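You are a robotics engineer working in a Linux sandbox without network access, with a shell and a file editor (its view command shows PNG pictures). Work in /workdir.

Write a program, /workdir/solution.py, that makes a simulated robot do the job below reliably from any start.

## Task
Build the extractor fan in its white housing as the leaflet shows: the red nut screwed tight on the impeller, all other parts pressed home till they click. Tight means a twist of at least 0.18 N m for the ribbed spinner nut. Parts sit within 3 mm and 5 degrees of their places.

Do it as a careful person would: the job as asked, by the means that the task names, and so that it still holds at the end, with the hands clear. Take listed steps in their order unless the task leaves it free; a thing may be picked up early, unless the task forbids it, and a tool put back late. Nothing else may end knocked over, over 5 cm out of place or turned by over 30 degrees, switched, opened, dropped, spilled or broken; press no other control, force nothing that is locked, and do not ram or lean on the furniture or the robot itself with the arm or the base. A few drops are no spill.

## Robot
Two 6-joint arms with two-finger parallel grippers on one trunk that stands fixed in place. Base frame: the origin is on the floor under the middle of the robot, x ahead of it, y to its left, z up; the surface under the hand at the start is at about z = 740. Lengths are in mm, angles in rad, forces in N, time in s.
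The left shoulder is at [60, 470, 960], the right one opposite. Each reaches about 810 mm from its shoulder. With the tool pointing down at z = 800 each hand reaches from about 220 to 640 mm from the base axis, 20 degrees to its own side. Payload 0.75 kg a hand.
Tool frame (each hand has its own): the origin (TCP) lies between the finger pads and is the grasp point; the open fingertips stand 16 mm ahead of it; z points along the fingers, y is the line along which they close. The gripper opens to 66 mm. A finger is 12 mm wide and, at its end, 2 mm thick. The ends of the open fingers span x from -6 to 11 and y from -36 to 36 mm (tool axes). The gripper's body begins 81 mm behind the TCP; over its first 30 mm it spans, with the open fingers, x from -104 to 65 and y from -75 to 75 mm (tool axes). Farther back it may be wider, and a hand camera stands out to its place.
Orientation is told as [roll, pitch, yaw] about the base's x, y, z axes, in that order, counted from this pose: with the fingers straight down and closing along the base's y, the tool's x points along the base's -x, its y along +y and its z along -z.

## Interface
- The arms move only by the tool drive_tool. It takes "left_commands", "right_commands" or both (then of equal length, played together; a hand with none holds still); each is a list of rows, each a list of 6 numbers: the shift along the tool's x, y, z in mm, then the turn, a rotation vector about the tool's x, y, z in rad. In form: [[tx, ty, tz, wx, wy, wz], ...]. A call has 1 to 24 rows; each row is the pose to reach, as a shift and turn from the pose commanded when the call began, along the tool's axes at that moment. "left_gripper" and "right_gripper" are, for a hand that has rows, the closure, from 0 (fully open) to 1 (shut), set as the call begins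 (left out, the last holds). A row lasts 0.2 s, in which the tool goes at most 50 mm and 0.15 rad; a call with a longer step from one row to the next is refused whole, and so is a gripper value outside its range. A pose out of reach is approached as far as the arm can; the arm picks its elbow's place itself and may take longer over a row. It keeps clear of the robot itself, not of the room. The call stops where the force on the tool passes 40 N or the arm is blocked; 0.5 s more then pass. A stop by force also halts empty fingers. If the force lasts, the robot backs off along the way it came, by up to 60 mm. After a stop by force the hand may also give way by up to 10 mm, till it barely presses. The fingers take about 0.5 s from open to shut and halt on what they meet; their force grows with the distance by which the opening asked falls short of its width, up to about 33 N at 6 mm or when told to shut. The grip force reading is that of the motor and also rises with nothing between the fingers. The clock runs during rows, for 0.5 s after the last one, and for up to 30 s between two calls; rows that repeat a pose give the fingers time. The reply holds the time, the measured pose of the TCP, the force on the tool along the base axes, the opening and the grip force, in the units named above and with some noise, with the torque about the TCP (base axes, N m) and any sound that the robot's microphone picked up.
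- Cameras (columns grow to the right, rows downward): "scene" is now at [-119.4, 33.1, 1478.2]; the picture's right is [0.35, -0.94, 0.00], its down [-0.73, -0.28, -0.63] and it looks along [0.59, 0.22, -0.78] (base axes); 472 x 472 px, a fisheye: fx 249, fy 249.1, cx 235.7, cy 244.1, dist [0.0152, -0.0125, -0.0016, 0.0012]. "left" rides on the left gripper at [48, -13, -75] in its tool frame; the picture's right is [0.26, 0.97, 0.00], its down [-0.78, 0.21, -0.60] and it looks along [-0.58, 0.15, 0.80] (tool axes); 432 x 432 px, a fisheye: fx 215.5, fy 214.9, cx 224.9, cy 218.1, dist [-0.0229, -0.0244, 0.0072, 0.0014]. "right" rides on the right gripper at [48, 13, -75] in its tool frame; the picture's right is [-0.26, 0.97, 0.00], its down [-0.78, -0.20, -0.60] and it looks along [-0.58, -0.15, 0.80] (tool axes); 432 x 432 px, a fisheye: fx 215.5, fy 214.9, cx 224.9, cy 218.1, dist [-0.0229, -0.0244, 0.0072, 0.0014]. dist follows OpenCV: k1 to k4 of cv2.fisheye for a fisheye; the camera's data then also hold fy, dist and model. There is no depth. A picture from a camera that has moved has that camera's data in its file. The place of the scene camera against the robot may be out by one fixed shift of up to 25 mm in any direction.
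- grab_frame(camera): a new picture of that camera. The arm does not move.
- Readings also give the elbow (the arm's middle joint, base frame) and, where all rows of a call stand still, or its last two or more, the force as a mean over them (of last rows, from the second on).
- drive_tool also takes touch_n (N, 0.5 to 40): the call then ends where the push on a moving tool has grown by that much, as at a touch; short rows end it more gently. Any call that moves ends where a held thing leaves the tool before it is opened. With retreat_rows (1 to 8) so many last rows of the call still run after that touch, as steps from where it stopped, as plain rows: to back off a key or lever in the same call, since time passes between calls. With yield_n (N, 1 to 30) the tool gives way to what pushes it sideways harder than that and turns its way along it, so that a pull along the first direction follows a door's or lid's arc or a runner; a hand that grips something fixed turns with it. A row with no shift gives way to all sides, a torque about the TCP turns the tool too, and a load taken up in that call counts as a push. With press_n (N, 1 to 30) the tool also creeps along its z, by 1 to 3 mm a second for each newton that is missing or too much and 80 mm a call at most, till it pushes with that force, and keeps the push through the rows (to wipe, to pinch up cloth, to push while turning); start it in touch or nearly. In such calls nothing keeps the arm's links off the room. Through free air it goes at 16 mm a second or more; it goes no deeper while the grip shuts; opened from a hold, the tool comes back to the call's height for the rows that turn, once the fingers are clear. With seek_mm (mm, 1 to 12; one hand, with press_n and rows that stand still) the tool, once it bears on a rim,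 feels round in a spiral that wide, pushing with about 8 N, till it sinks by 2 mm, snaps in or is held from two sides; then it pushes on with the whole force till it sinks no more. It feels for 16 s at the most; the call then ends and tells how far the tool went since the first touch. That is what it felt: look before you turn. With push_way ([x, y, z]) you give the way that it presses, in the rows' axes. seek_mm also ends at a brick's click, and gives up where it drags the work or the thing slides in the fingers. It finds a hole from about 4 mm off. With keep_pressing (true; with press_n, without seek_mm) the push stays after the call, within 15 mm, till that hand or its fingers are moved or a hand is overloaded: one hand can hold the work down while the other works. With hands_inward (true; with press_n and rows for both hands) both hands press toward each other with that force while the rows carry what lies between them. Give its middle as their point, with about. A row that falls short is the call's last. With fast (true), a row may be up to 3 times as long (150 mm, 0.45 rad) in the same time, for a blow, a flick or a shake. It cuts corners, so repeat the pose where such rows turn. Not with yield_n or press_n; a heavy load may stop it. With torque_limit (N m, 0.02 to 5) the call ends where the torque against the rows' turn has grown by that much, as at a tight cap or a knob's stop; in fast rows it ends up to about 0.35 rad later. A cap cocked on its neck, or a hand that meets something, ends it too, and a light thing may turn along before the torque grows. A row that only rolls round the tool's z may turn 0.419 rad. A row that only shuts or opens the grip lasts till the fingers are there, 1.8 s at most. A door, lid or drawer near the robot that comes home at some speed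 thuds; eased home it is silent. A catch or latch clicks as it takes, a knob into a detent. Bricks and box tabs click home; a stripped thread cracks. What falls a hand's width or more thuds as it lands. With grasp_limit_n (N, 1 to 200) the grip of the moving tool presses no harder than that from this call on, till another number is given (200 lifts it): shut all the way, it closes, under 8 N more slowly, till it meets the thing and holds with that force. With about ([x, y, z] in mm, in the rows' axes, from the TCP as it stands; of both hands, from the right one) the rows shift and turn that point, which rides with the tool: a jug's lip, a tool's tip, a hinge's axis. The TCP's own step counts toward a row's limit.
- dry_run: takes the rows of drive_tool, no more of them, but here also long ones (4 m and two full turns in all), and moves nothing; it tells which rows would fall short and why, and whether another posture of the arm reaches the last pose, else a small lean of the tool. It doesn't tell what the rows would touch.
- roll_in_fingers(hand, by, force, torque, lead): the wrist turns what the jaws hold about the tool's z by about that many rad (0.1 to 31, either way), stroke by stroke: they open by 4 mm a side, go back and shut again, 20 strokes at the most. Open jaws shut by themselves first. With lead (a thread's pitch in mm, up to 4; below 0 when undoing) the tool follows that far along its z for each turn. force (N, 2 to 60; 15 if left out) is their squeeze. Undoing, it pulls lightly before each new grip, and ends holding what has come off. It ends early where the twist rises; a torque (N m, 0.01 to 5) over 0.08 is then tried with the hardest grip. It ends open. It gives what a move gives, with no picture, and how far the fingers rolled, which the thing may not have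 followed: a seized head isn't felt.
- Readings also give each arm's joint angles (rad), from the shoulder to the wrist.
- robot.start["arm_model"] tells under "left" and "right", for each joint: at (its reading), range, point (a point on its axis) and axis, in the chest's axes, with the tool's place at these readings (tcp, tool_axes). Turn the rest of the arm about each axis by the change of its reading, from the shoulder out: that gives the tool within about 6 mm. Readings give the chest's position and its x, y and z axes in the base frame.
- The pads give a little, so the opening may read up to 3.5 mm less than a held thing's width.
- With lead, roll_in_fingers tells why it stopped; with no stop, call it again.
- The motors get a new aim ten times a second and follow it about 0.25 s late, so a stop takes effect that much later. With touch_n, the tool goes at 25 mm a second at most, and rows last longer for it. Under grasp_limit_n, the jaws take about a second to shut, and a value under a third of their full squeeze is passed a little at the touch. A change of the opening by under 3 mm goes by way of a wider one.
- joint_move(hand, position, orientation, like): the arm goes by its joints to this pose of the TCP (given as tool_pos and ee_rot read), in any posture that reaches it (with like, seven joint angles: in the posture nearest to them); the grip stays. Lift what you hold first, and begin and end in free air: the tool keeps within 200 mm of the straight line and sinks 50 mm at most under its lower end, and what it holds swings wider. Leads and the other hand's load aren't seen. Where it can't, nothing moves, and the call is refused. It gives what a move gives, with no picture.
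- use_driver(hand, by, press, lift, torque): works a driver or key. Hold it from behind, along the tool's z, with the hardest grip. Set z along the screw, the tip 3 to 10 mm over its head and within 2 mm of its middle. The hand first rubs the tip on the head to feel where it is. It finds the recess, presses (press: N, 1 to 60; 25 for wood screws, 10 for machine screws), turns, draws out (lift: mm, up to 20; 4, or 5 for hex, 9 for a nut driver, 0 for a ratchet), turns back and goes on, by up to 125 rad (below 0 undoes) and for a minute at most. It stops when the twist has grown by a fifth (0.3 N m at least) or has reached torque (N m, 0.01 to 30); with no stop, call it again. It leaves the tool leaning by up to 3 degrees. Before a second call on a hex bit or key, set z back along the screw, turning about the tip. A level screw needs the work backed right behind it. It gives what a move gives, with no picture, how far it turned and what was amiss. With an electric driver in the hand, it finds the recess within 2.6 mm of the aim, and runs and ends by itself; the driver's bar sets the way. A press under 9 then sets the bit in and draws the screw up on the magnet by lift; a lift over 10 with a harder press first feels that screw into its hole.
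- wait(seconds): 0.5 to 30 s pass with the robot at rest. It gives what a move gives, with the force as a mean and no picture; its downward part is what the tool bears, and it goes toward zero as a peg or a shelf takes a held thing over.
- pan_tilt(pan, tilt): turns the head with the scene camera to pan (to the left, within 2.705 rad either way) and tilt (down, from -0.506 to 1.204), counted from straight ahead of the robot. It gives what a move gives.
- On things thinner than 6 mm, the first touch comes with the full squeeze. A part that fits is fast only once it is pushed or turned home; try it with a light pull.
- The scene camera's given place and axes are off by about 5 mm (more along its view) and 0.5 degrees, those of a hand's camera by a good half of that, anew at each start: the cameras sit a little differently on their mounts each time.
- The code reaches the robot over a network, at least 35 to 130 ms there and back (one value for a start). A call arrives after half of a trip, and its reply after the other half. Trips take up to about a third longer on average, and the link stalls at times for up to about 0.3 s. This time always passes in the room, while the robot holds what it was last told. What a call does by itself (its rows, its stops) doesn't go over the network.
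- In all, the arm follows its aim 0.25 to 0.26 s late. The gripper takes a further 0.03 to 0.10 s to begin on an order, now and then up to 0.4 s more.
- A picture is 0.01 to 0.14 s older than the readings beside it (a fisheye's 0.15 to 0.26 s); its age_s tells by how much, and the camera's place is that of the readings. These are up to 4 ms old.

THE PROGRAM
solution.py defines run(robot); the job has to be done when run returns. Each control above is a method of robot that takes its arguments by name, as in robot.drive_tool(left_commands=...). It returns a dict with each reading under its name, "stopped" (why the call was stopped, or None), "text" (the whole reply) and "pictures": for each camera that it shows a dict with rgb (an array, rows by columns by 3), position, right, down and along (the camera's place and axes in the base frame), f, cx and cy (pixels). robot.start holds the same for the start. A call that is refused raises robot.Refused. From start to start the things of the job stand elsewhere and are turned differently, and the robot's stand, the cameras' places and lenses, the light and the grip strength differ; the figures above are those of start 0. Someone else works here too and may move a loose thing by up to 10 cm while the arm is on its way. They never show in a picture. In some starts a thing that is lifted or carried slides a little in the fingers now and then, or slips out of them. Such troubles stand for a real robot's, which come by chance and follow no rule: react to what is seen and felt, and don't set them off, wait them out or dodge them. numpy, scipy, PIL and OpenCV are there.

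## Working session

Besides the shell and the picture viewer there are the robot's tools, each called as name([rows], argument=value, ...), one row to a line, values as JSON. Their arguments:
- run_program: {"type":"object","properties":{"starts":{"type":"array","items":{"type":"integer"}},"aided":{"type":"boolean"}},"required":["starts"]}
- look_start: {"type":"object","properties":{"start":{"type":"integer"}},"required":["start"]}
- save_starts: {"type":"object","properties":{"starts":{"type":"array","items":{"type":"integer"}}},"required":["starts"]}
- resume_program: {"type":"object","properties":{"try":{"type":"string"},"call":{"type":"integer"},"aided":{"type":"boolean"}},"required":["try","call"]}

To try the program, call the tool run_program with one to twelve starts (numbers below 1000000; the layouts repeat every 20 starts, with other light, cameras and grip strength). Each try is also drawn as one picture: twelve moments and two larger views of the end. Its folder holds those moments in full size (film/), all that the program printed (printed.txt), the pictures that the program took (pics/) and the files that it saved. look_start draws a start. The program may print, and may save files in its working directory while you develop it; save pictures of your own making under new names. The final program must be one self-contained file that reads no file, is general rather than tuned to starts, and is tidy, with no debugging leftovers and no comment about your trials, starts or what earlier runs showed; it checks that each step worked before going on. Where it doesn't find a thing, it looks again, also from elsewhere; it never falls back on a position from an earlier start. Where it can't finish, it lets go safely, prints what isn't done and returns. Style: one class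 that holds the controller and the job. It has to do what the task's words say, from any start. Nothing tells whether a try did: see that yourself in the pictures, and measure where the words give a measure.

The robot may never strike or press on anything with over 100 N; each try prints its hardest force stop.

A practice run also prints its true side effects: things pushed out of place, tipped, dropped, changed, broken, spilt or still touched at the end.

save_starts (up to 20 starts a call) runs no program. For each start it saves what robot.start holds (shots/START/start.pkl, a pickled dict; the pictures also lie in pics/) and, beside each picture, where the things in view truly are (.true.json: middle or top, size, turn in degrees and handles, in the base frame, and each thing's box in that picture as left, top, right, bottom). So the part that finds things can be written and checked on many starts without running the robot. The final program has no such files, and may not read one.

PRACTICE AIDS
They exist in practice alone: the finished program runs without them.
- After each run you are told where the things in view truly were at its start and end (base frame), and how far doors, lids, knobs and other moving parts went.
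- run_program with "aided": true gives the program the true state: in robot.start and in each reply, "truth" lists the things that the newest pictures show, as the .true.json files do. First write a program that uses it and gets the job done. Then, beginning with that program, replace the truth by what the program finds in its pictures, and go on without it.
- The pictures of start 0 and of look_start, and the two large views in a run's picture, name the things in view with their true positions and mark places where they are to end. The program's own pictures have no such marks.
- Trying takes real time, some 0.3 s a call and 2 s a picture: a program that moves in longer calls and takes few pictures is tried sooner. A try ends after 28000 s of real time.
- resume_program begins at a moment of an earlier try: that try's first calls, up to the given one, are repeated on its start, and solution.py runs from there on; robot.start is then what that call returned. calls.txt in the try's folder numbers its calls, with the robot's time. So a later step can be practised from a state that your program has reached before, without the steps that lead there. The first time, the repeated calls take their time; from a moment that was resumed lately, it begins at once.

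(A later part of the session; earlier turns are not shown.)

```bash
cd /workdir && ls && wc -l src/*.py && cat mk.sh && cat src/a_geometry.py src/b_vision.py
```

```text
dev
lg.sh
mk.sh
pics
runs
shots
solution.py
src
start0
v
  188 src/a_geometry.py
  275 src/b_vision.py
  177 src/c_models.py
  212 src/d_control.py
  171 src/e_seeing.py
  196 src/f_handling.py
   94 src/g_job.py
 1313 total
#!/bin/bash
# mk.sh experiment [run checkpoint]
cd /workdir; cat src/[a-y]_*.py dev/hooks.py dev/$1.py > solution.py
if [ -n "$2" ]; then f=$(ls runs/$2*/ck_$3.pkl); echo "_RESUME='$(base64 -w0 $f)'" >> solution.py; python3 -c "import pickle;print('$f call',pickle.load(open('$f','rb'))[0])"; else echo "_RESUME=None" >> solution.py; fi
python3 -c "import ast;ast.parse(open('solution.py').read())"
"""Builds the extractor fan: motor, impeller, nut, three modules, cover, five slats.

Lengths are in mm, angles in rad unless a name says degrees; poses are 4 x 4 matrices in the base frame.
"""
import re
from contextlib import suppress
from functools import lru_cache
from itertools import product
from types import SimpleNamespace as Record

import cv2
import numpy as np
from scipy.spatial.transform import Rotation

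# ---------------------------------------------------------------- geometry


def rotation(vector):
    return cv2.Rodrigues(np.asarray(vector, float))[0]


def rot_x(angle):
    c, s = np.cos(angle), np.sin(angle)
    return np.array([[1, 0, 0], [0, c, -s], [0, s, c]])


def rot_y(angle):
    c, s = np.cos(angle), np.sin(angle)
    return np.array([[c, 0, s], [0, 1, 0], [-s, 0, c]])


def rot_z(angle):
    c, s = np.cos(angle), np.sin(angle)
    return np.array([[c, -s, 0], [s, c, 0], [0, 0, 1]])


def pose(axes=None, place=(0, 0, 0)):
    T = np.eye(4)
    if axes is not None:
        T[:3, :3] = axes
    T[:3, 3] = place
    return T


def shift(x=0., y=0., z=0.):
    return pose(None, (x, y, z))


def inverse(T):
    return pose(T[:3, :3].T, -T[:3, :3].T @ T[:3, 3])


def apply(T, points):
    return np.asarray(points, float) @ T[:3, :3].T + T[:3, 3]


def from_twist(twist):
    return pose(rotation(twist[3:]), twist[:3])


def to_twist(T):
    return np.r_[T[:3, 3], Rotation.from_matrix(T[:3, :3]).as_rotvec()]


def turned(T, axes, point):
    """Pose T after the rotation `axes` (base frame) about `point`."""
    return pose(axes, point - axes @ point) @ T


def between(A, B, part):
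    turn = to_twist(inverse(A) @ B)[3:]
    return pose(A[:3, :3] @ rotation(turn * part), A[:3, 3] + (B[:3, 3] - A[:3, 3]) * part)


def yaw_of(T):
    return np.arctan2(T[1, 0] - T[0, 1], T[0, 0] + T[1, 1])


def tilt_of(T):
    return np.arccos(np.clip(T[2, 2], -1, 1))


def wrap(angle, period=2 * np.pi):
    return (angle + period / 2) % period - period / 2


def norm(vectors):
    return np.linalg.norm(vectors, axis=-1)


def unit(vectors):
    return vectors / np.maximum(norm(vectors), 1e-12)[..., None]


# ---------------------------------------------------------------- the arms

HANDS = ('left', 'right')
OTHER = {'left': 'right', 'right': 'left'}
SIDE = {'left': 1, 'right': -1}
SHOULDER = {'left': np.array([60., 470, 960]), 'right': np.array([60., -470, 960])}
UPPER_ARM, FOREARM, HAND = np.array([59.55, 0, 300]), 300., 199.74
LOWEST = np.array([-3., -1.8, .25, -3., -1.8, -3.])
HIGHEST = np.array([3., 1.2217, 3.05, 3., 2.19, 3.])
STIFFNESS = np.array([43., 265, 227, 78, 37, 10.4])                  # N m per rad
SAG = np.radians([0, .03, 0, -.2, .1, 0])                            # unread yield per N m of weight
DOWN = np.diag([-1., 1, -1])
FLANGE = rot_y(np.pi / 2)
MOUNT = {'left': pose(rotation([-.5442, -.4187, 1.2644]), [48.2, -12.8, -74.4]),
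         'right': pose(rotation([-.4484, -.5826, 1.7598]), [48.2, 12.6, -75.9])}
OPENING = 66.
TIP = np.array([10., 0, 15.5])                                       # lowest corner of a leaning finger


def leaning(heading, lean, sway=0.):
    """Tool axes (degrees): fingers lean toward `heading`, close across it, and sway about it."""
    heading, lean, sway = np.radians([heading, lean, sway])
    return rot_z(heading) @ rot_x(sway) @ rot_y(-lean) @ DOWN


def chain(hand, q):
    """Tool pose, joint axes and points on them, for waist, shoulder, elbow and three wrist angles."""
    waist = rot_z(q[0])
    upper = waist @ rot_y(q[1])
    fore = upper @ rot_y(q[2] - np.pi / 2)
    rolled = fore @ rot_x(q[3])
    bent = rolled @ rot_y(q[4])
    elbow = SHOULDER[hand] + upper @ UPPER_ARM
    wrist = elbow + FOREARM * fore[:, 0]
    axes = np.array([waist[:, 2], waist[:, 1], waist[:, 1], fore[:, 0], rolled[:, 1], bent[:, 0]])
    points = np.array([SHOULDER[hand]] * 2 + [elbow] + [wrist] * 3)
    return pose(bent @ rot_x(q[5]) @ FLANGE, wrist + HAND * bent[:, 0]), axes, points


def forward(hand, q):
    return chain(hand, q)[0]


def jacobian(hand, q):
    T, axes, points = chain(hand, q)
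    return np.vstack([np.cross(axes, T[:3, 3] - points).T, axes.T])


def solve(hand, T, near=None):
    """Joint angles for a tool pose, elbow up, the wrist as `near` has it; out of reach, the elbow is straight."""
    wrist = T[:3, 3] - HAND * T[:3, 2] - SHOULDER[hand]
    upper = norm(UPPER_ARM)
    span = np.clip(norm(wrist), 20, upper + FOREARM - 1e-6)
    rise = np.arctan2(wrist[2], np.hypot(wrist[0], wrist[1]))
    at_shoulder = np.arccos((upper ** 2 + span ** 2 - FOREARM ** 2) / (2 * upper * span))
    at_wrist = np.arccos((FOREARM ** 2 + span ** 2 - upper ** 2) / (2 * FOREARM * span))
    waist = np.arctan2(wrist[1], wrist[0])
    shoulder = np.arctan2(UPPER_ARM[2], UPPER_ARM[0]) - rise - at_shoulder
    M = (rot_z(waist) @ rot_y(at_wrist - rise)).T @ T[:3, :3] @ FLANGE.T
    q = np.array([waist, shoulder, np.pi / 2 - rise + at_wrist - shoulder,
                  np.arctan2(M[1, 0], -M[2, 0]), np.arccos(np.clip(M[0, 0], -1, 1)), np.arctan2(M[0, 1], M[0, 2])])
    if near is None:
        return q
    options = [near + wrap(option - near) for option in (q, q * [1, 1, 1, 1, -1, 1] + [0, 0, 0, np.pi, 0, np.pi])]
    return min(options, key=lambda option: norm(option - near))


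def weight_torque(hand, q):
    """What the arm's own weight puts on each joint, in N m."""
    T, axes, points = chain(hand, q)
    masses = ((1., points[1] + .65 * (points[2] - points[1]), 2), (.9, points[2] + .55 * (points[3] - points[2]), 3),
              (.85, apply(T, [-15, 0, -110]), 6))
    torque = np.zeros(6)
    for mass, centre, joints in masses:
        torque[:joints] += (np.cross(centre - points, [0, 0, -9.81e-3 * mass]) * axes).sum(1)[:joints]
    return torque


def slack(hand, q):
    """Middle and half width of the band in which friction lets a joint's aim lie off its angle."""
    load = weight_torque(hand, q) / STIFFNESS
    return (-load * [0, .56, .5, .6, 0, 0] - [0, .004, 0, 0, 0, 0],
            abs(load) * [0, .56, 0, 0, 0, 0] + [.003, .002, .006, .004, .006, .002])


def heading_of(tool):
    """The way, in degrees, across which the fingers close."""
    return np.degrees(np.arctan2(-tool[0, 1], tool[1, 1]))


def bearing(hand, place):
    """The way, in degrees, from a shoulder to a place."""
    return np.degrees(np.arctan2(*(place[:3] - SHOULDER[hand])[1::-1]))

# ---------------------------------------------------------------- pictures and outlines


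def make_picture(data):
    axes = np.array([data['right'], data['down'], data['along']], float).T
    left, _, right = np.linalg.svd(axes)
    told = pose(left @ right, data['position'])
    return Record(rgb=np.asarray(data['rgb'], np.float32), focal=np.array([data['f'], data.get('fy', data['f'])]),
                  centre=np.array([data['cx'], data['cy']]), dist=np.array(data['dist']), told=told, pose=told,
                  blockers=[], classes=None)


def to_pixels(picture, seen):
    """Fisheye projection of points given in the camera's frame."""
    off_axis = np.maximum(np.hypot(seen[..., 0], seen[..., 1]), 1e-9)
    angle = np.arctan2(off_axis, seen[..., 2])
    radius = angle * np.polyval(np.r_[picture.dist[::-1], 1], angle ** 2)
    return picture.centre + picture.focal * (radius / off_axis)[..., None] * seen[..., :2]


def project(picture, points):
    return to_pixels(picture, apply(inverse(picture.pose), points))


def rays(picture, pixels):
    flat = (np.asarray(pixels, float) - picture.centre) / picture.focal
    radius = angle = norm(flat)
    for _ in range(8):
        angle = radius / np.polyval(np.r_[picture.dist[::-1], 1], angle ** 2)
    seen = np.concatenate([unit(flat) * np.sin(angle)[..., None], np.cos(angle)[..., None]], -1)
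    return seen @ picture.pose[:3, :3].T


def on_level(picture, pixels, height):
    way, eye = rays(picture, pixels), picture.pose[:3, 3]
    return eye + way * ((height - eye[2]) / np.minimum(way[..., 2], -1e-3))[..., None]


def sample(image, pixels):
    pixels = pixels.astype(np.float32)
    return cv2.remap(image, pixels[..., 0], pixels[..., 1], cv2.INTER_LINEAR)


def in_frame(picture, pixels, border=4):
    size = np.array(picture.rgb.shape[1::-1])
    inside = (pixels > border).all(-1) & (pixels < size - 1 - border).all(-1)
    return inside & (norm((pixels - picture.centre) / picture.focal) < 1. - border / picture.focal[0])


def circle(radius, centre=(0, 0), corners=32):
    angles = np.arange(corners) * 2 * np.pi / corners
    return radius * np.c_[np.cos(angles), np.sin(angles)] + centre


def rectangle(half_x, half_y, centre=(0, 0)):
    return np.array([[1., -1], [1, 1], [-1, 1], [-1, -1]]) * [half_x, half_y] + centre


def solid(*levels):
    """A convex body from stacked (height, polygon) levels, with its faces and edges."""
    corner = np.array([np.c_[polygon, np.full(len(polygon), height)] for height, polygon in levels], float)
    following = np.roll(corner, -1, 1)
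    sides = unit(np.cross(following[1:] - corner[:-1], corner[1:] - following[:-1]))
    up = np.tile([0., 0, 1], (1, corner.shape[1], 1))
    normal = np.concatenate([-up, sides, up])
    offset = (normal * np.concatenate([corner[:1], corner[:-1], corner[-1:]])).sum(2)
    face = np.arange(offset.size).reshape(offset.shape)
    return Record(normal=normal.reshape(-1, 3), offset=offset.ravel(), corners=corner.reshape(-1, 3),
                  start=np.concatenate([corner, corner[:-1]]).reshape(-1, 3),
                  end=np.concatenate([following, corner[1:]]).reshape(-1, 3),
                  face_a=np.r_[face[:-1].ravel(), face[1:-1].ravel()],
                  face_b=np.r_[face[1:].ravel(), np.roll(face[1:-1], 1, 1).ravel()])


def prism(polygon, bottom, top):
    return solid((bottom, polygon), (top, polygon))


def turned_body(*profile):
    return solid(*[(height, circle(radius)) for height, radius in profile])


def silhouette(body, eye):
    """Starts, ends and outward directions of the edges that bound a convex body as seen from `eye`."""
    facing = body.normal @ eye > body.offset
    rim = facing[body.face_a] != facing[body.face_b]
    return body.start[rim], body.end[rim], body.normal[body.face_a[rim]] + body.normal[body.face_b[rim]]


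def loop(polygon, height):
    """A level polygon as edges, in the form of `silhouette`."""
    start = np.c_[polygon, np.full(len(polygon), height)]
    end = np.roll(start, -1, 0)
    return start, end, np.cross(end - start, [0, 0, 1])


def hidden(body, eye, points, margin=0.):
    """Which points a convex body, grown by `margin`, hides from `eye`."""
    a = body.normal @ eye - body.offset - margin
    b = points @ body.normal.T - body.offset - margin
    crossing = a / np.where(a == b, 1e-9, a - b)
    enter = np.where((a > 0) & (b <= 0), crossing, 0).max(1)
    leave = np.where((a <= 0) & (b > 0), crossing, 1).min(1)
    return (enter < leave) & ~((a > 0) & (b > 0)).any(1)


def unblocked(picture, points, blockers=()):
    free = np.ones(len(points), bool)
    for body, T, margin in list(picture.blockers) + list(blockers):
        back = inverse(T)
        free &= ~hidden(body, apply(back, picture.pose[:3, 3]), apply(back, points), margin)
    return free


def edge_points(picture, model, T, blockers=(), spacing=3.):
    """Points along the edges of a model at pose T that the picture should show.

    A model's `edges(eye)` lists (starts, ends, outward directions, colour); the colour is a weighting of red, green
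    and blue that falls across the edge going outward, or zero for any change. Its `bodies` hide edges behind them.
    """
    eye = apply(inverse(T), picture.pose[:3, 3])
    found = []
    for start, end, outward, colour in model.edges(eye):
        length = norm(project(picture, apply(T, start)) - project(picture, apply(T, end)))
        run = np.r_[0, np.cumsum(np.minimum(length, 400))]
        at = np.arange(spacing / 2, run[-1], spacing)
        i = np.searchsorted(run, at) - 1
        part = (at - run[i]) / (run[i + 1] - run[i])
        found.append((start[i] + (end - start)[i] * part[:, None], (end - start)[i], outward[i],
                      np.tile(colour, (len(i), 1))))
    points, along, outward, colour = (np.concatenate(column) for column in zip(*found))
    pixels = project(picture, apply(T, points))
    own = [(body, T, -.3) for body in model.bodies]
    keep = in_frame(picture, pixels) & unblocked(picture, apply(T, points), own + list(blockers))
    points, pixels = points[keep], pixels[keep]
    tangent = unit(project(picture, apply(T, points + .01 * unit(along[keep]))) - pixels)
    normal = tangent[:, ::-1] * [1, -1]
    away = project(picture, apply(T, points + .01 * unit(outward[keep]))) - pixels
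    normal *= np.sign((normal * away).sum(1))[:, None]
    return Record(points=points, pixels=pixels, normal=normal, colour=colour[keep].astype(np.float32))


def match_edges(picture, edges, reach):
    """Looks across each edge point for the best step; adds where it lies and how much it counts."""
    steps = np.arange(-reach - 1, reach + 1.01, .5)
    line = edges.pixels[:, None] + steps[None, :, None] * edges.normal[:, None]
    aside = (edges.normal[:, ::-1] * [1, -1])[:, None]
    profile = sum(sample(picture.rgb, line + k * aside) for k in (-1, 0, 1)) / 3
    change, steps = profile[:, :-2] - profile[:, 2:], steps[1:-1]
    fall = np.where(edges.colour.any(1)[:, None], (change * edges.colour[:, None]).sum(2), norm(change) / 1.7)
    best = np.argmax((fall * np.exp(-.5 * (steps / reach) ** 2))[:, 1:-1], 1) + 1
    before, peak, after = (fall[np.arange(len(fall)), best + k] for k in (-1, 0, 1))
    offset = steps[best] + .5 * np.clip(.5 * (before - after) / np.minimum(before - 2 * peak + after, -1e-6), -1, 1)
    edges.found = edges.pixels + offset[:, None] * edges.normal
    edges.weight = np.clip(peak / 20, 0, 1) * (peak > 4) * (peak >= np.maximum(before, after))
    return edges


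def edge_error(picture, edges, T):
    return ((edges.found - project(picture, apply(T, edges.points))) * edges.normal).sum(1)


def fit(pictures, model, T, spread, reaches=(6, 4, 2.5, 2), blockers=(), prior=None):
    """Refines a model's pose on its edges in one or more pictures.

    `spread` is how far the pose may stray from `prior` along and about the model's own axes. Returns the pose, the
    information that the pictures hold on it, and the share and number of edge points that agree.
    """
    prior = T if prior is None else prior
    hold = np.diag(1 / np.maximum(spread, 1e-6) ** 2)
    nudges = [from_twist(twist) for twist in np.eye(6) * 1e-4]
    result = Record(pose=T, information=np.zeros((6, 6)), share=0., count=0)
    for reach in reaches:
        views = [(picture, edge_points(picture, model, T, blockers)) for picture in pictures]
        views = [(picture, match_edges(picture, edges, reach)) for picture, edges in views if len(edges.points)]
        if not views:
            return result
        weight = np.concatenate([edges.weight for _, edges in views])
        for _ in range(3):
            error, *nudged = (np.concatenate([edge_error(picture, edges, T @ nudge) for picture, edges in views])
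                              for nudge in [np.eye(4)] + nudges)
            slope = (error - np.array(nudged)).T / 1e-4
            trust = weight / (1 + (error / (reach / 4)) ** 2)
            information = slope.T @ (slope * trust[:, None])
            pull = slope.T @ (trust * error) - hold @ to_twist(inverse(prior) @ T)
            T = T @ from_twist(np.linalg.solve(information + hold, pull))
    agree = (abs(error) < 1.2) & (weight > 0)
    return Record(pose=T, information=information, share=agree.mean(), count=agree.sum())


def slide_into_place(picture, model, T, reach, turns=(0,), scales=(1,), blockers=()):
    """Where the model's outline best fits the picture when slid, turned and scaled: its edge points and pixels."""
    edges = edge_points(picture, model, T, blockers, spacing=4)
    if len(edges.points) < 10:
        return edges, None
    blur = cv2.GaussianBlur(picture.rgb, (0, 0), 2.)
    across, down = cv2.Sobel(blur, -1, 1, 0) / 8, cv2.Sobel(blur, -1, 0, 1) / 8
    steps = np.arange(-reach, reach + 1, 2)
    slides = np.stack(np.meshgrid(steps, steps), -1).reshape(-1, 2)
    middle, best, best_score = edges.pixels.mean(0), None, -np.inf
    for turn in turns:
        for scale in scales:
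            pixels = (edges.pixels - middle) @ rot_z(turn)[:2, :2].T * scale + middle
            tried = pixels[:, None] + slides
            rise = sum((sample(slope, tried) * edges.colour[:, None]).sum(2) * edges.normal[:, k:k + 1]
                       for k, slope in enumerate((across, down)))
            score = np.clip(-rise, -4, 10).sum(0)
            if score.max() > best_score:
                best, best_score = pixels + slides[score.argmax()], score.max()
    return edges, best


def pose_from_pixels(picture, points, pixels, T, spread):
    """The pose near T that puts model points on these pixels."""
    prior, hold = T, np.diag(1 / np.maximum(spread, 1e-6) ** 2)
    for _ in range(5):
        now = project(picture, apply(T, points))
        slope = np.stack([(project(picture, apply(T @ from_twist(twist), points)) - now).ravel() / 1e-4
                          for twist in np.eye(6) * 1e-4], 1)
        pull = slope.T @ (pixels - now).ravel() - hold @ to_twist(inverse(prior) @ T)
        T = T @ from_twist(np.linalg.solve(slope.T @ slope + hold, pull))
    return T


def ramp(values, start, end):
    return np.clip((values - start) / (end - start), 0, 1)


def colour_classes(picture, table_height):
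    """How much each pixel looks like each kind of surface, judged against the table's own colour; NaN if unseen."""
    rows, columns = picture.rgb.shape[:2]
    pixels = np.stack(np.meshgrid(np.arange(0, columns, 3), np.arange(0, rows, 3)), -1).reshape(-1, 2)
    places = on_level(picture, pixels, table_height + 10)
    seen = in_frame(picture, pixels) & (rays(picture, pixels)[:, 2] < -.1) & unblocked(picture, places)
    tone = np.log(cv2.GaussianBlur(picture.rgb, (0, 0), .7) + 6)
    table = tone[pixels[:, 1], pixels[:, 0]][seen & (norm(places[:, :2] - [550, 0]) < 520)]
    blueness = table[:, 2] - table[:, 0]
    tone = tone - np.median(table[blueness > np.percentile(blueness, 85) - .12], 0)
    warm, green, light = tone @ np.float32([1, 0, -1]), tone @ np.float32([-1, 2, -1]), tone.mean(2)
    plain = ramp(abs(green), .35, .2)
    neutral = ramp(warm, .1, .22) * ramp(warm, .7, .5) * plain
    classes = {'table': ramp(warm, .22, .1) * plain * ramp(light, -1.1, -.8), 'dark': ramp(light, -.45, -.9) * plain,
               'grey': neutral * ramp(light, -1.1, -.8), 'white': neutral * ramp(light, .1, .3),
               'warm': ramp(warm, .45, .75) * ramp(green, -.45, -.25), 'green': ramp(green, .25, .7),
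               'red': ramp(warm, .45, .75) * ramp(green, -.25, -.5)}
    seen = np.kron(seen.reshape(-1, len(range(0, columns, 3))), np.ones((3, 3)))[:rows, :columns]
    return {name: np.where(seen, image, np.nan).astype(np.float32) for name, image in classes.items()}


def likeness(picture, marks, places, axes):
    """For each place, how well the picture shows the colours of a model's marks there; NaN where it can't tell."""
    score = np.ones(len(places))
    for name, points in marks:
        pixels = project(picture, places[:, None] + points @ axes.T).astype(np.float32)
        values = cv2.remap(picture.classes[name], pixels[..., 0], pixels[..., 1], cv2.INTER_NEAREST,
                           borderValue=np.nan)
        known = np.isfinite(values).sum(1)
        score *= np.where(known > .4 * len(points), np.nansum(values, 1) / np.maximum(known, 1), np.nan)
    return score


def search(pictures, model, places, yaws, count=3):
    """The likeliest upright poses of a model among these places and yaws, each with its score."""
    scores = np.array([[likeness(picture, model.marks, places, rot_z(yaw)) for picture in pictures] for yaw in yaws])
    scores = np.nansum(scores, 1) / np.maximum(np.isfinite(scores).sum(1), 1)
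    found = []
    for _ in range(count):
        turn, at = np.unravel_index(scores.argmax(), scores.shape)
        near = norm(places - places[at]) < 12
        weight = ramp(scores[turn], .85 * scores[turn, at], scores[turn, at] + 1e-6) * near + 1e-9 * near
        found.append((scores[turn, at], pose(rot_z(yaws[turn]), weight @ places / weight.sum())))
        scores[:, norm(places - places[at]) < 25] = 0
    return found
```

```bash
cd /workdir && cat src/c_models.py src/d_control.py
```

```text
# ---------------------------------------------------------------- the things

TABLE = 740.
PLATE = 65.                                                          # top of the housing above the table
ANY, BRIGHT, DARK = np.zeros(3), np.full(3, 1 / 3), np.full(3, -1 / 3)
WHITE_ON_BLUE, DARK_ON_WHITE, WARM = np.array([1, 0, -.3]), np.array([0, 0, -1.]), np.array([.8, 0, -.8])
RED, GREEN = np.array([.8, -.4, -.4]), np.array([-.5, 1, -.5])
NOTCHES = np.arange(-2, 3) * 28.                                     # where the slats stand in their stand
SLOTS = np.arange(-2, 3) * 19.                                       # and where in the cover


def finger_bodies(width):
    shape = ((-90, -26, 24, 0, 28), (-45, -30, 30, 0, 27), (16.5, -3, 10, 0, 2.5))
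    return [solid(*[(z, rectangle((x1 - x0) / 2, (y1 - y0) / 2, ((x0 + x1) / 2, side * (width + y0 + y1) / 2)))
                    for z, x0, x1, y0, y1 in shape]) for side in (1, -1)]


HAND_BODIES = [prism(rectangle(28, 76), -135, -78), prism(rectangle(22, 38, (44, 0)), -100, -71),
               prism(rectangle(40, 36, (-65, 0)), -135, -81), prism(rectangle(32, 40), -240, -135)]


def skin(bodies, spacing=10.):
    """Points along the edges of some bodies."""
    return np.unique(np.concatenate([np.linspace(start, end, int(norm(end - start) / spacing) + 2)
                                     for body in bodies for start, end in zip(body.start, body.end)]).round(1), axis=0)


@lru_cache(None)
def hand_skin(width):
    return np.concatenate([skin(finger_bodies(width), 5.), skin(HAND_BODIES)])


def distance(body, T, points):
    """The least distance from points to a convex body at pose T; a little short beside its edges."""
    local = apply(inverse(T), points)
    low, high = body.corners.min(0), body.corners.max(0)
    boxed = np.maximum(low - local, local - high).max(1)
    near = boxed < max(boxed.min(), 0) + 25
    return np.maximum((local[near] @ body.normal.T - body.offset).max(1), boxed[near]).min()


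def clearance(points, obstacles):
    """How far points stay from the obstacles and the table, to which they may come a little nearer."""
    return min([points[:, 2].min() - TABLE + 6] + [distance(body, T, points) for body, T in obstacles])


def ring(radius, height, corners=10):
    return np.c_[circle(radius, corners=corners), np.full(corners, height)]


def grid(xs, ys, height):
    return np.array([[x, y, height] for x in xs for y in ys], float)


def frame(half_x, half_y, height):
    """Corners and middles of the sides of a level rectangle."""
    return np.delete(grid((-half_x, 0, half_x), (-half_y, 0, half_y), height), 4, 0)


def turns(count, period):
    return [pose(rot_z(period * k / count)) for k in range(count)]


def plain_model(body, colour, marks, period):
    """A part that is one convex body of one colour; `period` is the turn after which it looks the same, 0 if round."""
    return Record(edges=lambda eye: [(*silhouette(body, eye), colour)], bodies=[body], hull=body, marks=marks,
                  period=period, starts=turns(6, period) if period else [np.eye(4)])


def housing_model():
    sockets = [prism(circle(12.2, (0, 72.2)), 0, 6.7), prism(rectangle(23.45, 11.4, (0, -72.2)), 0, 6.7),
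               prism(rectangle(12.3, 17.35, (-72.1, 0)), 0, 6.9)]
    plate = prism(rectangle(93.1, 93.1), -2.8, 0)

    def edges(eye):
        return ([(*silhouette(socket, eye), DARK_ON_WHITE) for socket in sockets]
                + [(*silhouette(plate, eye), WHITE_ON_BLUE), (*loop(circle(50.4, corners=72), 0), DARK)])
    posts = [prism(rectangle(8, 8, centre), 0, 13) for centre in rectangle(82, 82)]
    return Record(edges=edges, bodies=sockets, hull=prism(rectangle(93.1, 93.1), -PLATE, 0), posts=posts)


def motor_model():
    can = turned_body((0, 21), (29, 21), (30, 20))
    boss = turned_body((30, 9), (36.3, 9), (37, 8.3))
    shaft = turned_body((37, 4), (71, 4), (72, 3))

    def edges(eye):
        band = [(*loop(circle(21.1), height)[:2], np.tile([0, 0, way], (32, 1)), DARK_ON_WHITE)
                for height, way in ((14.9, -1), (22.7, 1))]
        return band + [(*silhouette(can, eye), ANY), (*silhouette(boss, eye), DARK), (*silhouette(shaft, eye), ANY)]
    return Record(edges=edges, bodies=[can, boss, shaft], hull=turned_body((0, 21), (30, 21), (72, 4)), period=0,
                  starts=[np.eye(4)],
                  marks=[('grey', ring(15, 30)), ('dark', ring(7, 34)), ('table', ring(38, 20))])


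def impeller_model():
    hub, neck = turned_body((0, 18), (15.5, 18)), turned_body((15.5, 13.6), (25.3, 13.6), (26, 12.9))
    strip = rectangle(14.7, .5, (32.8, 0))
    blades = [solid(*[(height, strip @ rot_z(angle + lag)[:2, :2].T) for height, lag in ((2.8, -.63), (15.6, 0))])
              for angle in np.arange(7) * 2 * np.pi / 7]

    def edges(eye):
        return ([(*silhouette(body, eye), ANY) for body in blades + [neck]]
                + [(*loop(circle(17.8), 15.3), ANY), (*loop(circle(4.3), 26), DARK)])
    return Record(edges=edges, bodies=blades + [hub, neck], hull=turned_body((0, 48), (16, 48), (26, 14)),
                  period=2 * np.pi / 7, starts=turns(4, 2 * np.pi / 7),
                  marks=[('grey', ring(10, 26)), ('grey', ring(32, 9, 16)), ('table', ring(58, 8))])


def cover_model():
    shell = prism(rectangle(93.1, 93.1), 0, 42)
    teeth = [prism(rectangle(6.5, 3.8, (x, y)), 28, 42) for x in SLOTS[1:] - 9.5 for y in (-60.5, 60.5)]

    def edges(eye):
        start, end, outward = loop(rectangle(56.7, 56.8), 42)
        near = ((start - eye) * outward).sum(1) < 0
        gaps = [loop(rectangle(3, 3.3, (x, y)), 42) for x in SLOTS for y in (-60.5, 60.5)]
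        return [(*silhouette(shell, eye), WHITE_ON_BLUE), (start[near], end[near], -outward[near], BRIGHT),
                (*(np.concatenate([gap[k][::2] for gap in gaps]) for k in range(3)), DARK)]
    return Record(edges=edges, bodies=[], hull=shell, period=np.pi, teeth=teeth, starts=turns(2, np.pi),
                  marks=[('white', np.r_[frame(66, 70, 42), frame(84, 84, 42)]), ('table', frame(116, 116, 30)),
                         ('table', frame(20, 20, 42))])


def stand_model(notches):
    """The stand with slats in the given notches."""
    base = prism(rectangle(70, 50), 0, 10)
    slats = [prism(rectangle(2.5, 63.5, (NOTCHES[k], 0)), 10, 30) for k in notches]

    def edges(eye):
        return ([(*silhouette(base, eye), WARM)]
                + [(*loop(rectangle(2.5, 63.5, (NOTCHES[k], 0)), 30), BRIGHT) for k in notches])
    return Record(edges=edges, bodies=slats, hull=prism(rectangle(70, 64), 0, 30), period=np.pi,
                  starts=[shift(x) for x in (0, -28, -14, 14, 28)],
                  marks=[('warm', grid((-66, -42, -14, 14, 42, 66), (-42, 0, 42), 12)),
                         ('table', np.r_[grid((-84, 84), (-40, 0, 40), 12), grid((-42, -14, 14, 42), (-66, 66), 12)])])


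HOUSING = housing_model()
MODELS = {
    'motor': motor_model(),
    'impeller': impeller_model(),
    'nut': plain_model(turned_body((0, 13.3), (10, 13.3), (16, 7.6)), RED,
                       [('red', ring(8, 11)), ('table', ring(26, 9))], 0),
    'capacitor': plain_model(turned_body((0, 9), (23.7, 9), (25, 8)), WARM,
                             [('warm', np.r_[ring(4, 4, 4), ring(4, 11, 4)]), ('table', ring(24, 13))], 0),
    'timer': plain_model(prism(rectangle(20, 8), 0, 24), GREEN,
                         [('green', grid((-16, -9, 9, 16), (-4, 4), 20)), ('table', frame(32, 20, 15))], np.pi),
    'switch': plain_model(prism(rectangle(9, 14), 0, 23), DARK,
                          [('dark', grid((-5, 5), (-10, 0, 10), 12)), ('table', frame(21, 26, 12))], np.pi),
    'cover': cover_model(),
    'stand': stand_model(range(5)),
    'slat': plain_model(prism(rectangle(2.5, 63.5), 0, 20), ANY,
                        [('grey', grid((0,), np.arange(-55, 56, 22), 19)), ('table', grid((-22, 22), (-40, 0, 40), 10))],
                        np.pi)}


def job(hand, across, corner, leans, seat, hover, rim, limit):
    """How a part is handled.

    It is `across` wide between the jaws, which take it at one of `leans` with the fingers' lowest corner at `corner`
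    (ahead, left, above its foot). It is measured `hover` above its `seat` on the housing, first meets that `rim` above
    it, and is pushed with up to `limit` N while held.
    """
    return Record(hand=hand, across=across, corner=np.array(corner, float), leans=leans, seat=seat, hover=hover,
                  rim=rim, limit=limit)


JOBS = {
    'motor': job('left', 8, (3, 0, 48), (42, 46), (0, 0, -55), 62, 13, 13),
    'impeller': job('left', 27.2, (3, 0, 18), (42, 46), (0, 0, -17), 50, 35, 5),
    'nut': job('right', 26.6, (3, 0, 2.5), (50,), (0, 0, 9), 22, 8, 0),
    'capacitor': job('left', 18, (3, 0, 12), (42, 35, 48, 54), (0, 72.2, 0), 20, 7, 13),
    'timer': job('right', 16, (3, 0, 12), (42, 35, 46, 50, 54, 58, 62), (0, -72.2, 0), 20, 7, 13),
    'switch': job('right', 28, (2, 0, 11.5), (42, 35, 46, 50, 54, 58, 62), (-72.1, 0, 0), 20, 7, 13),
    'cover': job('right', 36.4, (3, -74.9, 30), (40, 35, 45), (0, 0, 0), 30, 13, 8)}


class Setback(Exception):
    """A step went wrong in a way that a fresh attempt may mend."""


class FanBuilder:
    """Calibrates and drives the two soft arms, finds the parts and puts the fan together."""

    def __init__(self, robot):
        self.robot = robot
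        self.sounds = []
        self.stop = ''
        self.arms = {hand: Record(offset=np.zeros(6), mount=MOUNT[hand], trim=np.zeros((2, 6)), q=None, aim=None,
                                  part=None, held=None, gripped=0., unsure=True) for hand in HANDS}
        self.housing = shift(575, 0, TABLE + PLATE)
        self.sightings = []
        self.places = {}
        self.done = []
        self.take_reading(robot.start)
        for arm in self.arms.values():
            arm.aim = arm.q.copy()

    # ------------------------------------------------------------ readings and true poses

    def call(self, control, **arguments):
        """Uses one of the robot's controls, and notes what was heard and where the arms are."""
        reply = getattr(self.robot, control)(**arguments)
        for line in reply['text'].splitlines():
            if line.startswith('heard'):
                self.sounds += re.findall('snap|click|pop|crack|thud', line)
        if control != 'grab_frame':
            self.take_reading(reply)
        return reply

    def take_reading(self, reply):
        self.reply = reply
        for hand, arm in self.arms.items():
            axes = Rotation.from_euler('xyz', reply[hand + '_ee_rot']).as_matrix() @ DOWN
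            coarse = np.delete(reply[hand + '_joint angles'], 2) * [-SIDE[hand], 1, 1, -SIDE[hand], 1, -SIDE[hand]]
            arm.q = solve(hand, pose(axes, reply[hand + '_tool_pos']), coarse)
            arm.width = reply[hand + '_grip_width']

    def true_angles(self, hand, q, offset=None):
        return q + (self.arms[hand].offset if offset is None else offset) + SAG * weight_torque(hand, q)

    def tool(self, hand):
        """Where the tool truly is."""
        return forward(hand, self.true_angles(hand, self.arms[hand].q))

    def motor_angles(self, hand, T, near=None):
        """The readings at which the tool truly has pose T."""
        true = solve(hand, T, near)
        return true - self.arms[hand].offset - SAG * weight_torque(hand, true)

    def reachable(self, hand, T, bend=.25):
        """Whether a pose lies well within the joints' ranges, with elbow and wrist far enough from straight."""
        q, spare = self.motor_angles(hand, T), np.array([.07, .015, .07, .07, .07, .07])
        return bool((q > LOWEST + spare).all() and (q < HIGHEST - spare).all()
                    and q[2] > .45 and q[4] > bend and abs(q[3]) < 2.4)

    def obstacles(self, ignore=()):
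        """The convex bodies on the table, each with its pose."""
        found = [(MODELS[name].hull, T) for name, T in self.places.items() if name not in ignore]
        if 'housing' not in ignore:
            found += [(body, self.housing) for body in [HOUSING.hull] + HOUSING.posts + HOUSING.bodies]
        return found

    def hand_bodies(self, hand):
        tool = self.tool(hand)
        return [(body, tool) for body in finger_bodies(self.arms[hand].width) + HAND_BODIES]

    def room(self, T, width, obstacles):
        """How far a hand at pose T stays from the table and from the obstacles."""
        return clearance(apply(T, hand_skin(round(width))), obstacles)

    # ------------------------------------------------------------ moving

    def send(self, hand, aims, width=None, **options):
        """Plays a list of joint aims, one a row, splitting steps that are too long. Tells whether all were played."""
        arm = self.arms[hand]
        path, waiting = [arm.aim], [np.clip(aim, LOWEST, HIGHEST) for aim in aims[::-1]]
        while waiting:
            step = to_twist(inverse(forward(hand, path[-1])) @ forward(hand, waiting[-1]))
            if norm(step[:3]) > 47 or norm(step[3:]) > .14:
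                waiting.append((path[-1] + waiting[-1]) / 2)
            else:
                path.append(waiting.pop())
        if width is not None:
            options[hand + '_gripper'] = float(np.clip(1 - width / OPENING, 0, 1))
        for first in range(1, len(path), 24):
            back, part = inverse(forward(hand, arm.aim)), path[first:first + 24]
            options[hand + '_commands'] = [to_twist(back @ forward(hand, aim)).tolist() for aim in part]
            stopped = self.stop = self.call('drive_tool', **options)['stopped'] or ''
            arm.aim = arm.q.copy() if stopped else part[-1]
            arm.unsure |= bool(stopped)
            if arm.part and width is None and arm.width < arm.gripped / 2:
                name, arm.part = arm.part, None
                raise Setback(f'the {name} slipped out of the fingers')
            if stopped:
                return False
        return True

    def reset_aim(self, hand):
        """Gives the present aim again in absolute terms, since rows only ever add to it."""
        arm = self.arms[hand]
        T = forward(hand, arm.aim)
        with suppress(self.robot.Refused):
            self.call('joint_move', hand=hand, position=T[:3, 3].tolist(),
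                      orientation=Rotation.from_matrix(T[:3, :3] @ DOWN).as_euler('xyz').tolist())
            arm.unsure = False

    def follow(self, hand, path, width=None, force=None, rest=1, **options):
        """Takes the joints along a path, leading each by what its friction needs.

        With `force` the hand also bears down by so many N on what it touches.
        """
        arm = self.arms[hand]
        start, last, aims = arm.q, arm.q, []
        for q in path:
            way = np.sign(q - last) * (abs(q - last) > 2e-4)
            middle, half = slack(hand, q)
            aims.append(q + middle + arm.trim[0] + way * (half + arm.trim[1]))
            if force:
                aims[-1] -= 1e-3 * force * jacobian(hand, q)[2] / STIFFNESS
            last = np.where(way != 0, q, last)
        done = self.send(hand, aims + aims[-1:] * rest, width, **options)
        if done and force is None:
            miss = np.clip(last - arm.q, -.01, .01) * abs(way) + .003 * way * (abs(arm.q - start) < 3e-4)
            arm.trim = np.clip(arm.trim + .12 * miss * [np.ones(6), way], -.012, .012)
        return done

    def move(self, hand, goal, speed=20., **options):
        """Straight to a true pose, at `speed` mm a row."""
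        start, q = self.tool(hand), self.arms[hand].q
        gap = to_twist(inverse(start) @ goal)
        rows = int(max(norm(gap[:3]) / speed, norm(gap[3:]) / (speed * .004))) + 1
        path = []
        for k in range(rows):
            q = self.motor_angles(hand, between(start, goal, (k + 1) / rows), q)
            path.append(q)
        return self.follow(hand, path, **options)

    def correction(self, hand, goal, point, within):
        """How far `point` (tool frame) is from where the goal has it, and a change of few joints that mends it."""
        now = self.tool(hand)
        miss = np.r_[apply(goal, point) - apply(now, point), to_twist(goal @ inverse(now))[3:]] / within
        slope = jacobian(hand, self.arms[hand].q)
        slope[:3] += np.cross(slope[3:].T, now[:3, :3] @ point).T
        slope /= within[:, None]
        free = np.ones(6, bool)
        for _ in range(6):
            change = np.zeros(6)
            change[free] = np.linalg.solve(slope[:, free].T @ slope[:, free] + 300 * np.eye(free.sum()),
                                           slope[:, free].T @ miss)
            effect = np.where(free, abs(change) * norm(slope.T), np.inf)
            if effect.min() > .5 or free.sum() == 1:
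                break
            free[effect.argmin()] = False
        return miss, change * free

    def settle(self, hand, goal, across=.6, along=1.5, turn=.012, point=TIP, tries=8):
        """Creeps till `point` (tool frame) is where the goal has it, within so much across and along the vertical."""
        within = np.array([across, across, along, turn, turn, turn])
        for left in range(tries, -1, -1):
            miss, change = self.correction(hand, goal, point, within)
            if abs(miss).max() < 1 or not left or not self.follow(hand, [self.arms[hand].q + change]):
                break
        self.note('settled', hand, tries - left, miss * within * [1, 1, 1, 57, 57, 57])
        return abs(miss).max() < 1

    def way(self, hand, start, goal, speed):
        """A path by the joints between two true poses, never lower than the straight way."""
        first, last = self.motor_angles(hand, start, self.arms[hand].q), self.motor_angles(hand, goal)
        gap = to_twist(inverse(start) @ goal)
        rows = int(max(norm(gap[:3]) / speed, max(norm(gap[3:]), abs(last - first).max()) / (speed * .0035))) + 1
        path = []
        for part in np.linspace(0, 1, rows + 1):
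            q = first + (last - first) * part
            T = forward(hand, self.true_angles(hand, q))
            sunk = start[2, 3] + (goal[2, 3] - start[2, 3]) * part - T[2, 3]
            path.append(self.motor_angles(hand, shift(z=sunk) @ T, q) if sunk > .5 else q)
        return path

    def go(self, hand, goal, width=None, speed=35.):
        """Up, across and down to a true pose, as low as keeps the hand and its load clear of everything."""
        arm, start = self.arms[hand], self.tool(hand)
        obstacles = self.obstacles() + self.hand_bodies(OTHER[hand])
        points = hand_skin(round(max(arm.width, width or 0)))
        if arm.part:
            points = np.r_[points, apply(arm.held, skin([MODELS[arm.part].hull]))]
        for rise in range(0, 240, 15):
            level = min(start[2, 3], goal[2, 3]) + rise
            ends = [shift(z=max(level - T[2, 3], 0)) @ T for T in (start, goal)]
            if min(clearance(apply(forward(hand, self.true_angles(hand, q)), points), obstacles)
                   for q in self.way(hand, *ends, 25.)) > 14:
                break
        self.note('go', hand, rise, goal)
        if ends[0][2, 3] > start[2, 3] and not self.move(hand, ends[0], rest=0):
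            return False
        if not self.follow(hand, self.way(hand, self.tool(hand), ends[1], speed), width):
            return False
        if arm.unsure:
            self.reset_aim(hand)
        return ends[1][2, 3] == goal[2, 3] or self.move(hand, goal)

    def set_jaws(self, hand, width, rows=3, **options):
        return self.send(hand, [self.arms[hand].aim] * rows, width, **options)

    def bear(self, hand, force=0., **options):
        """Stays in place and bears down with `force`; with none, all load is off the hand."""
        return self.follow(hand, [self.arms[hand].q], force=force, **options)
```

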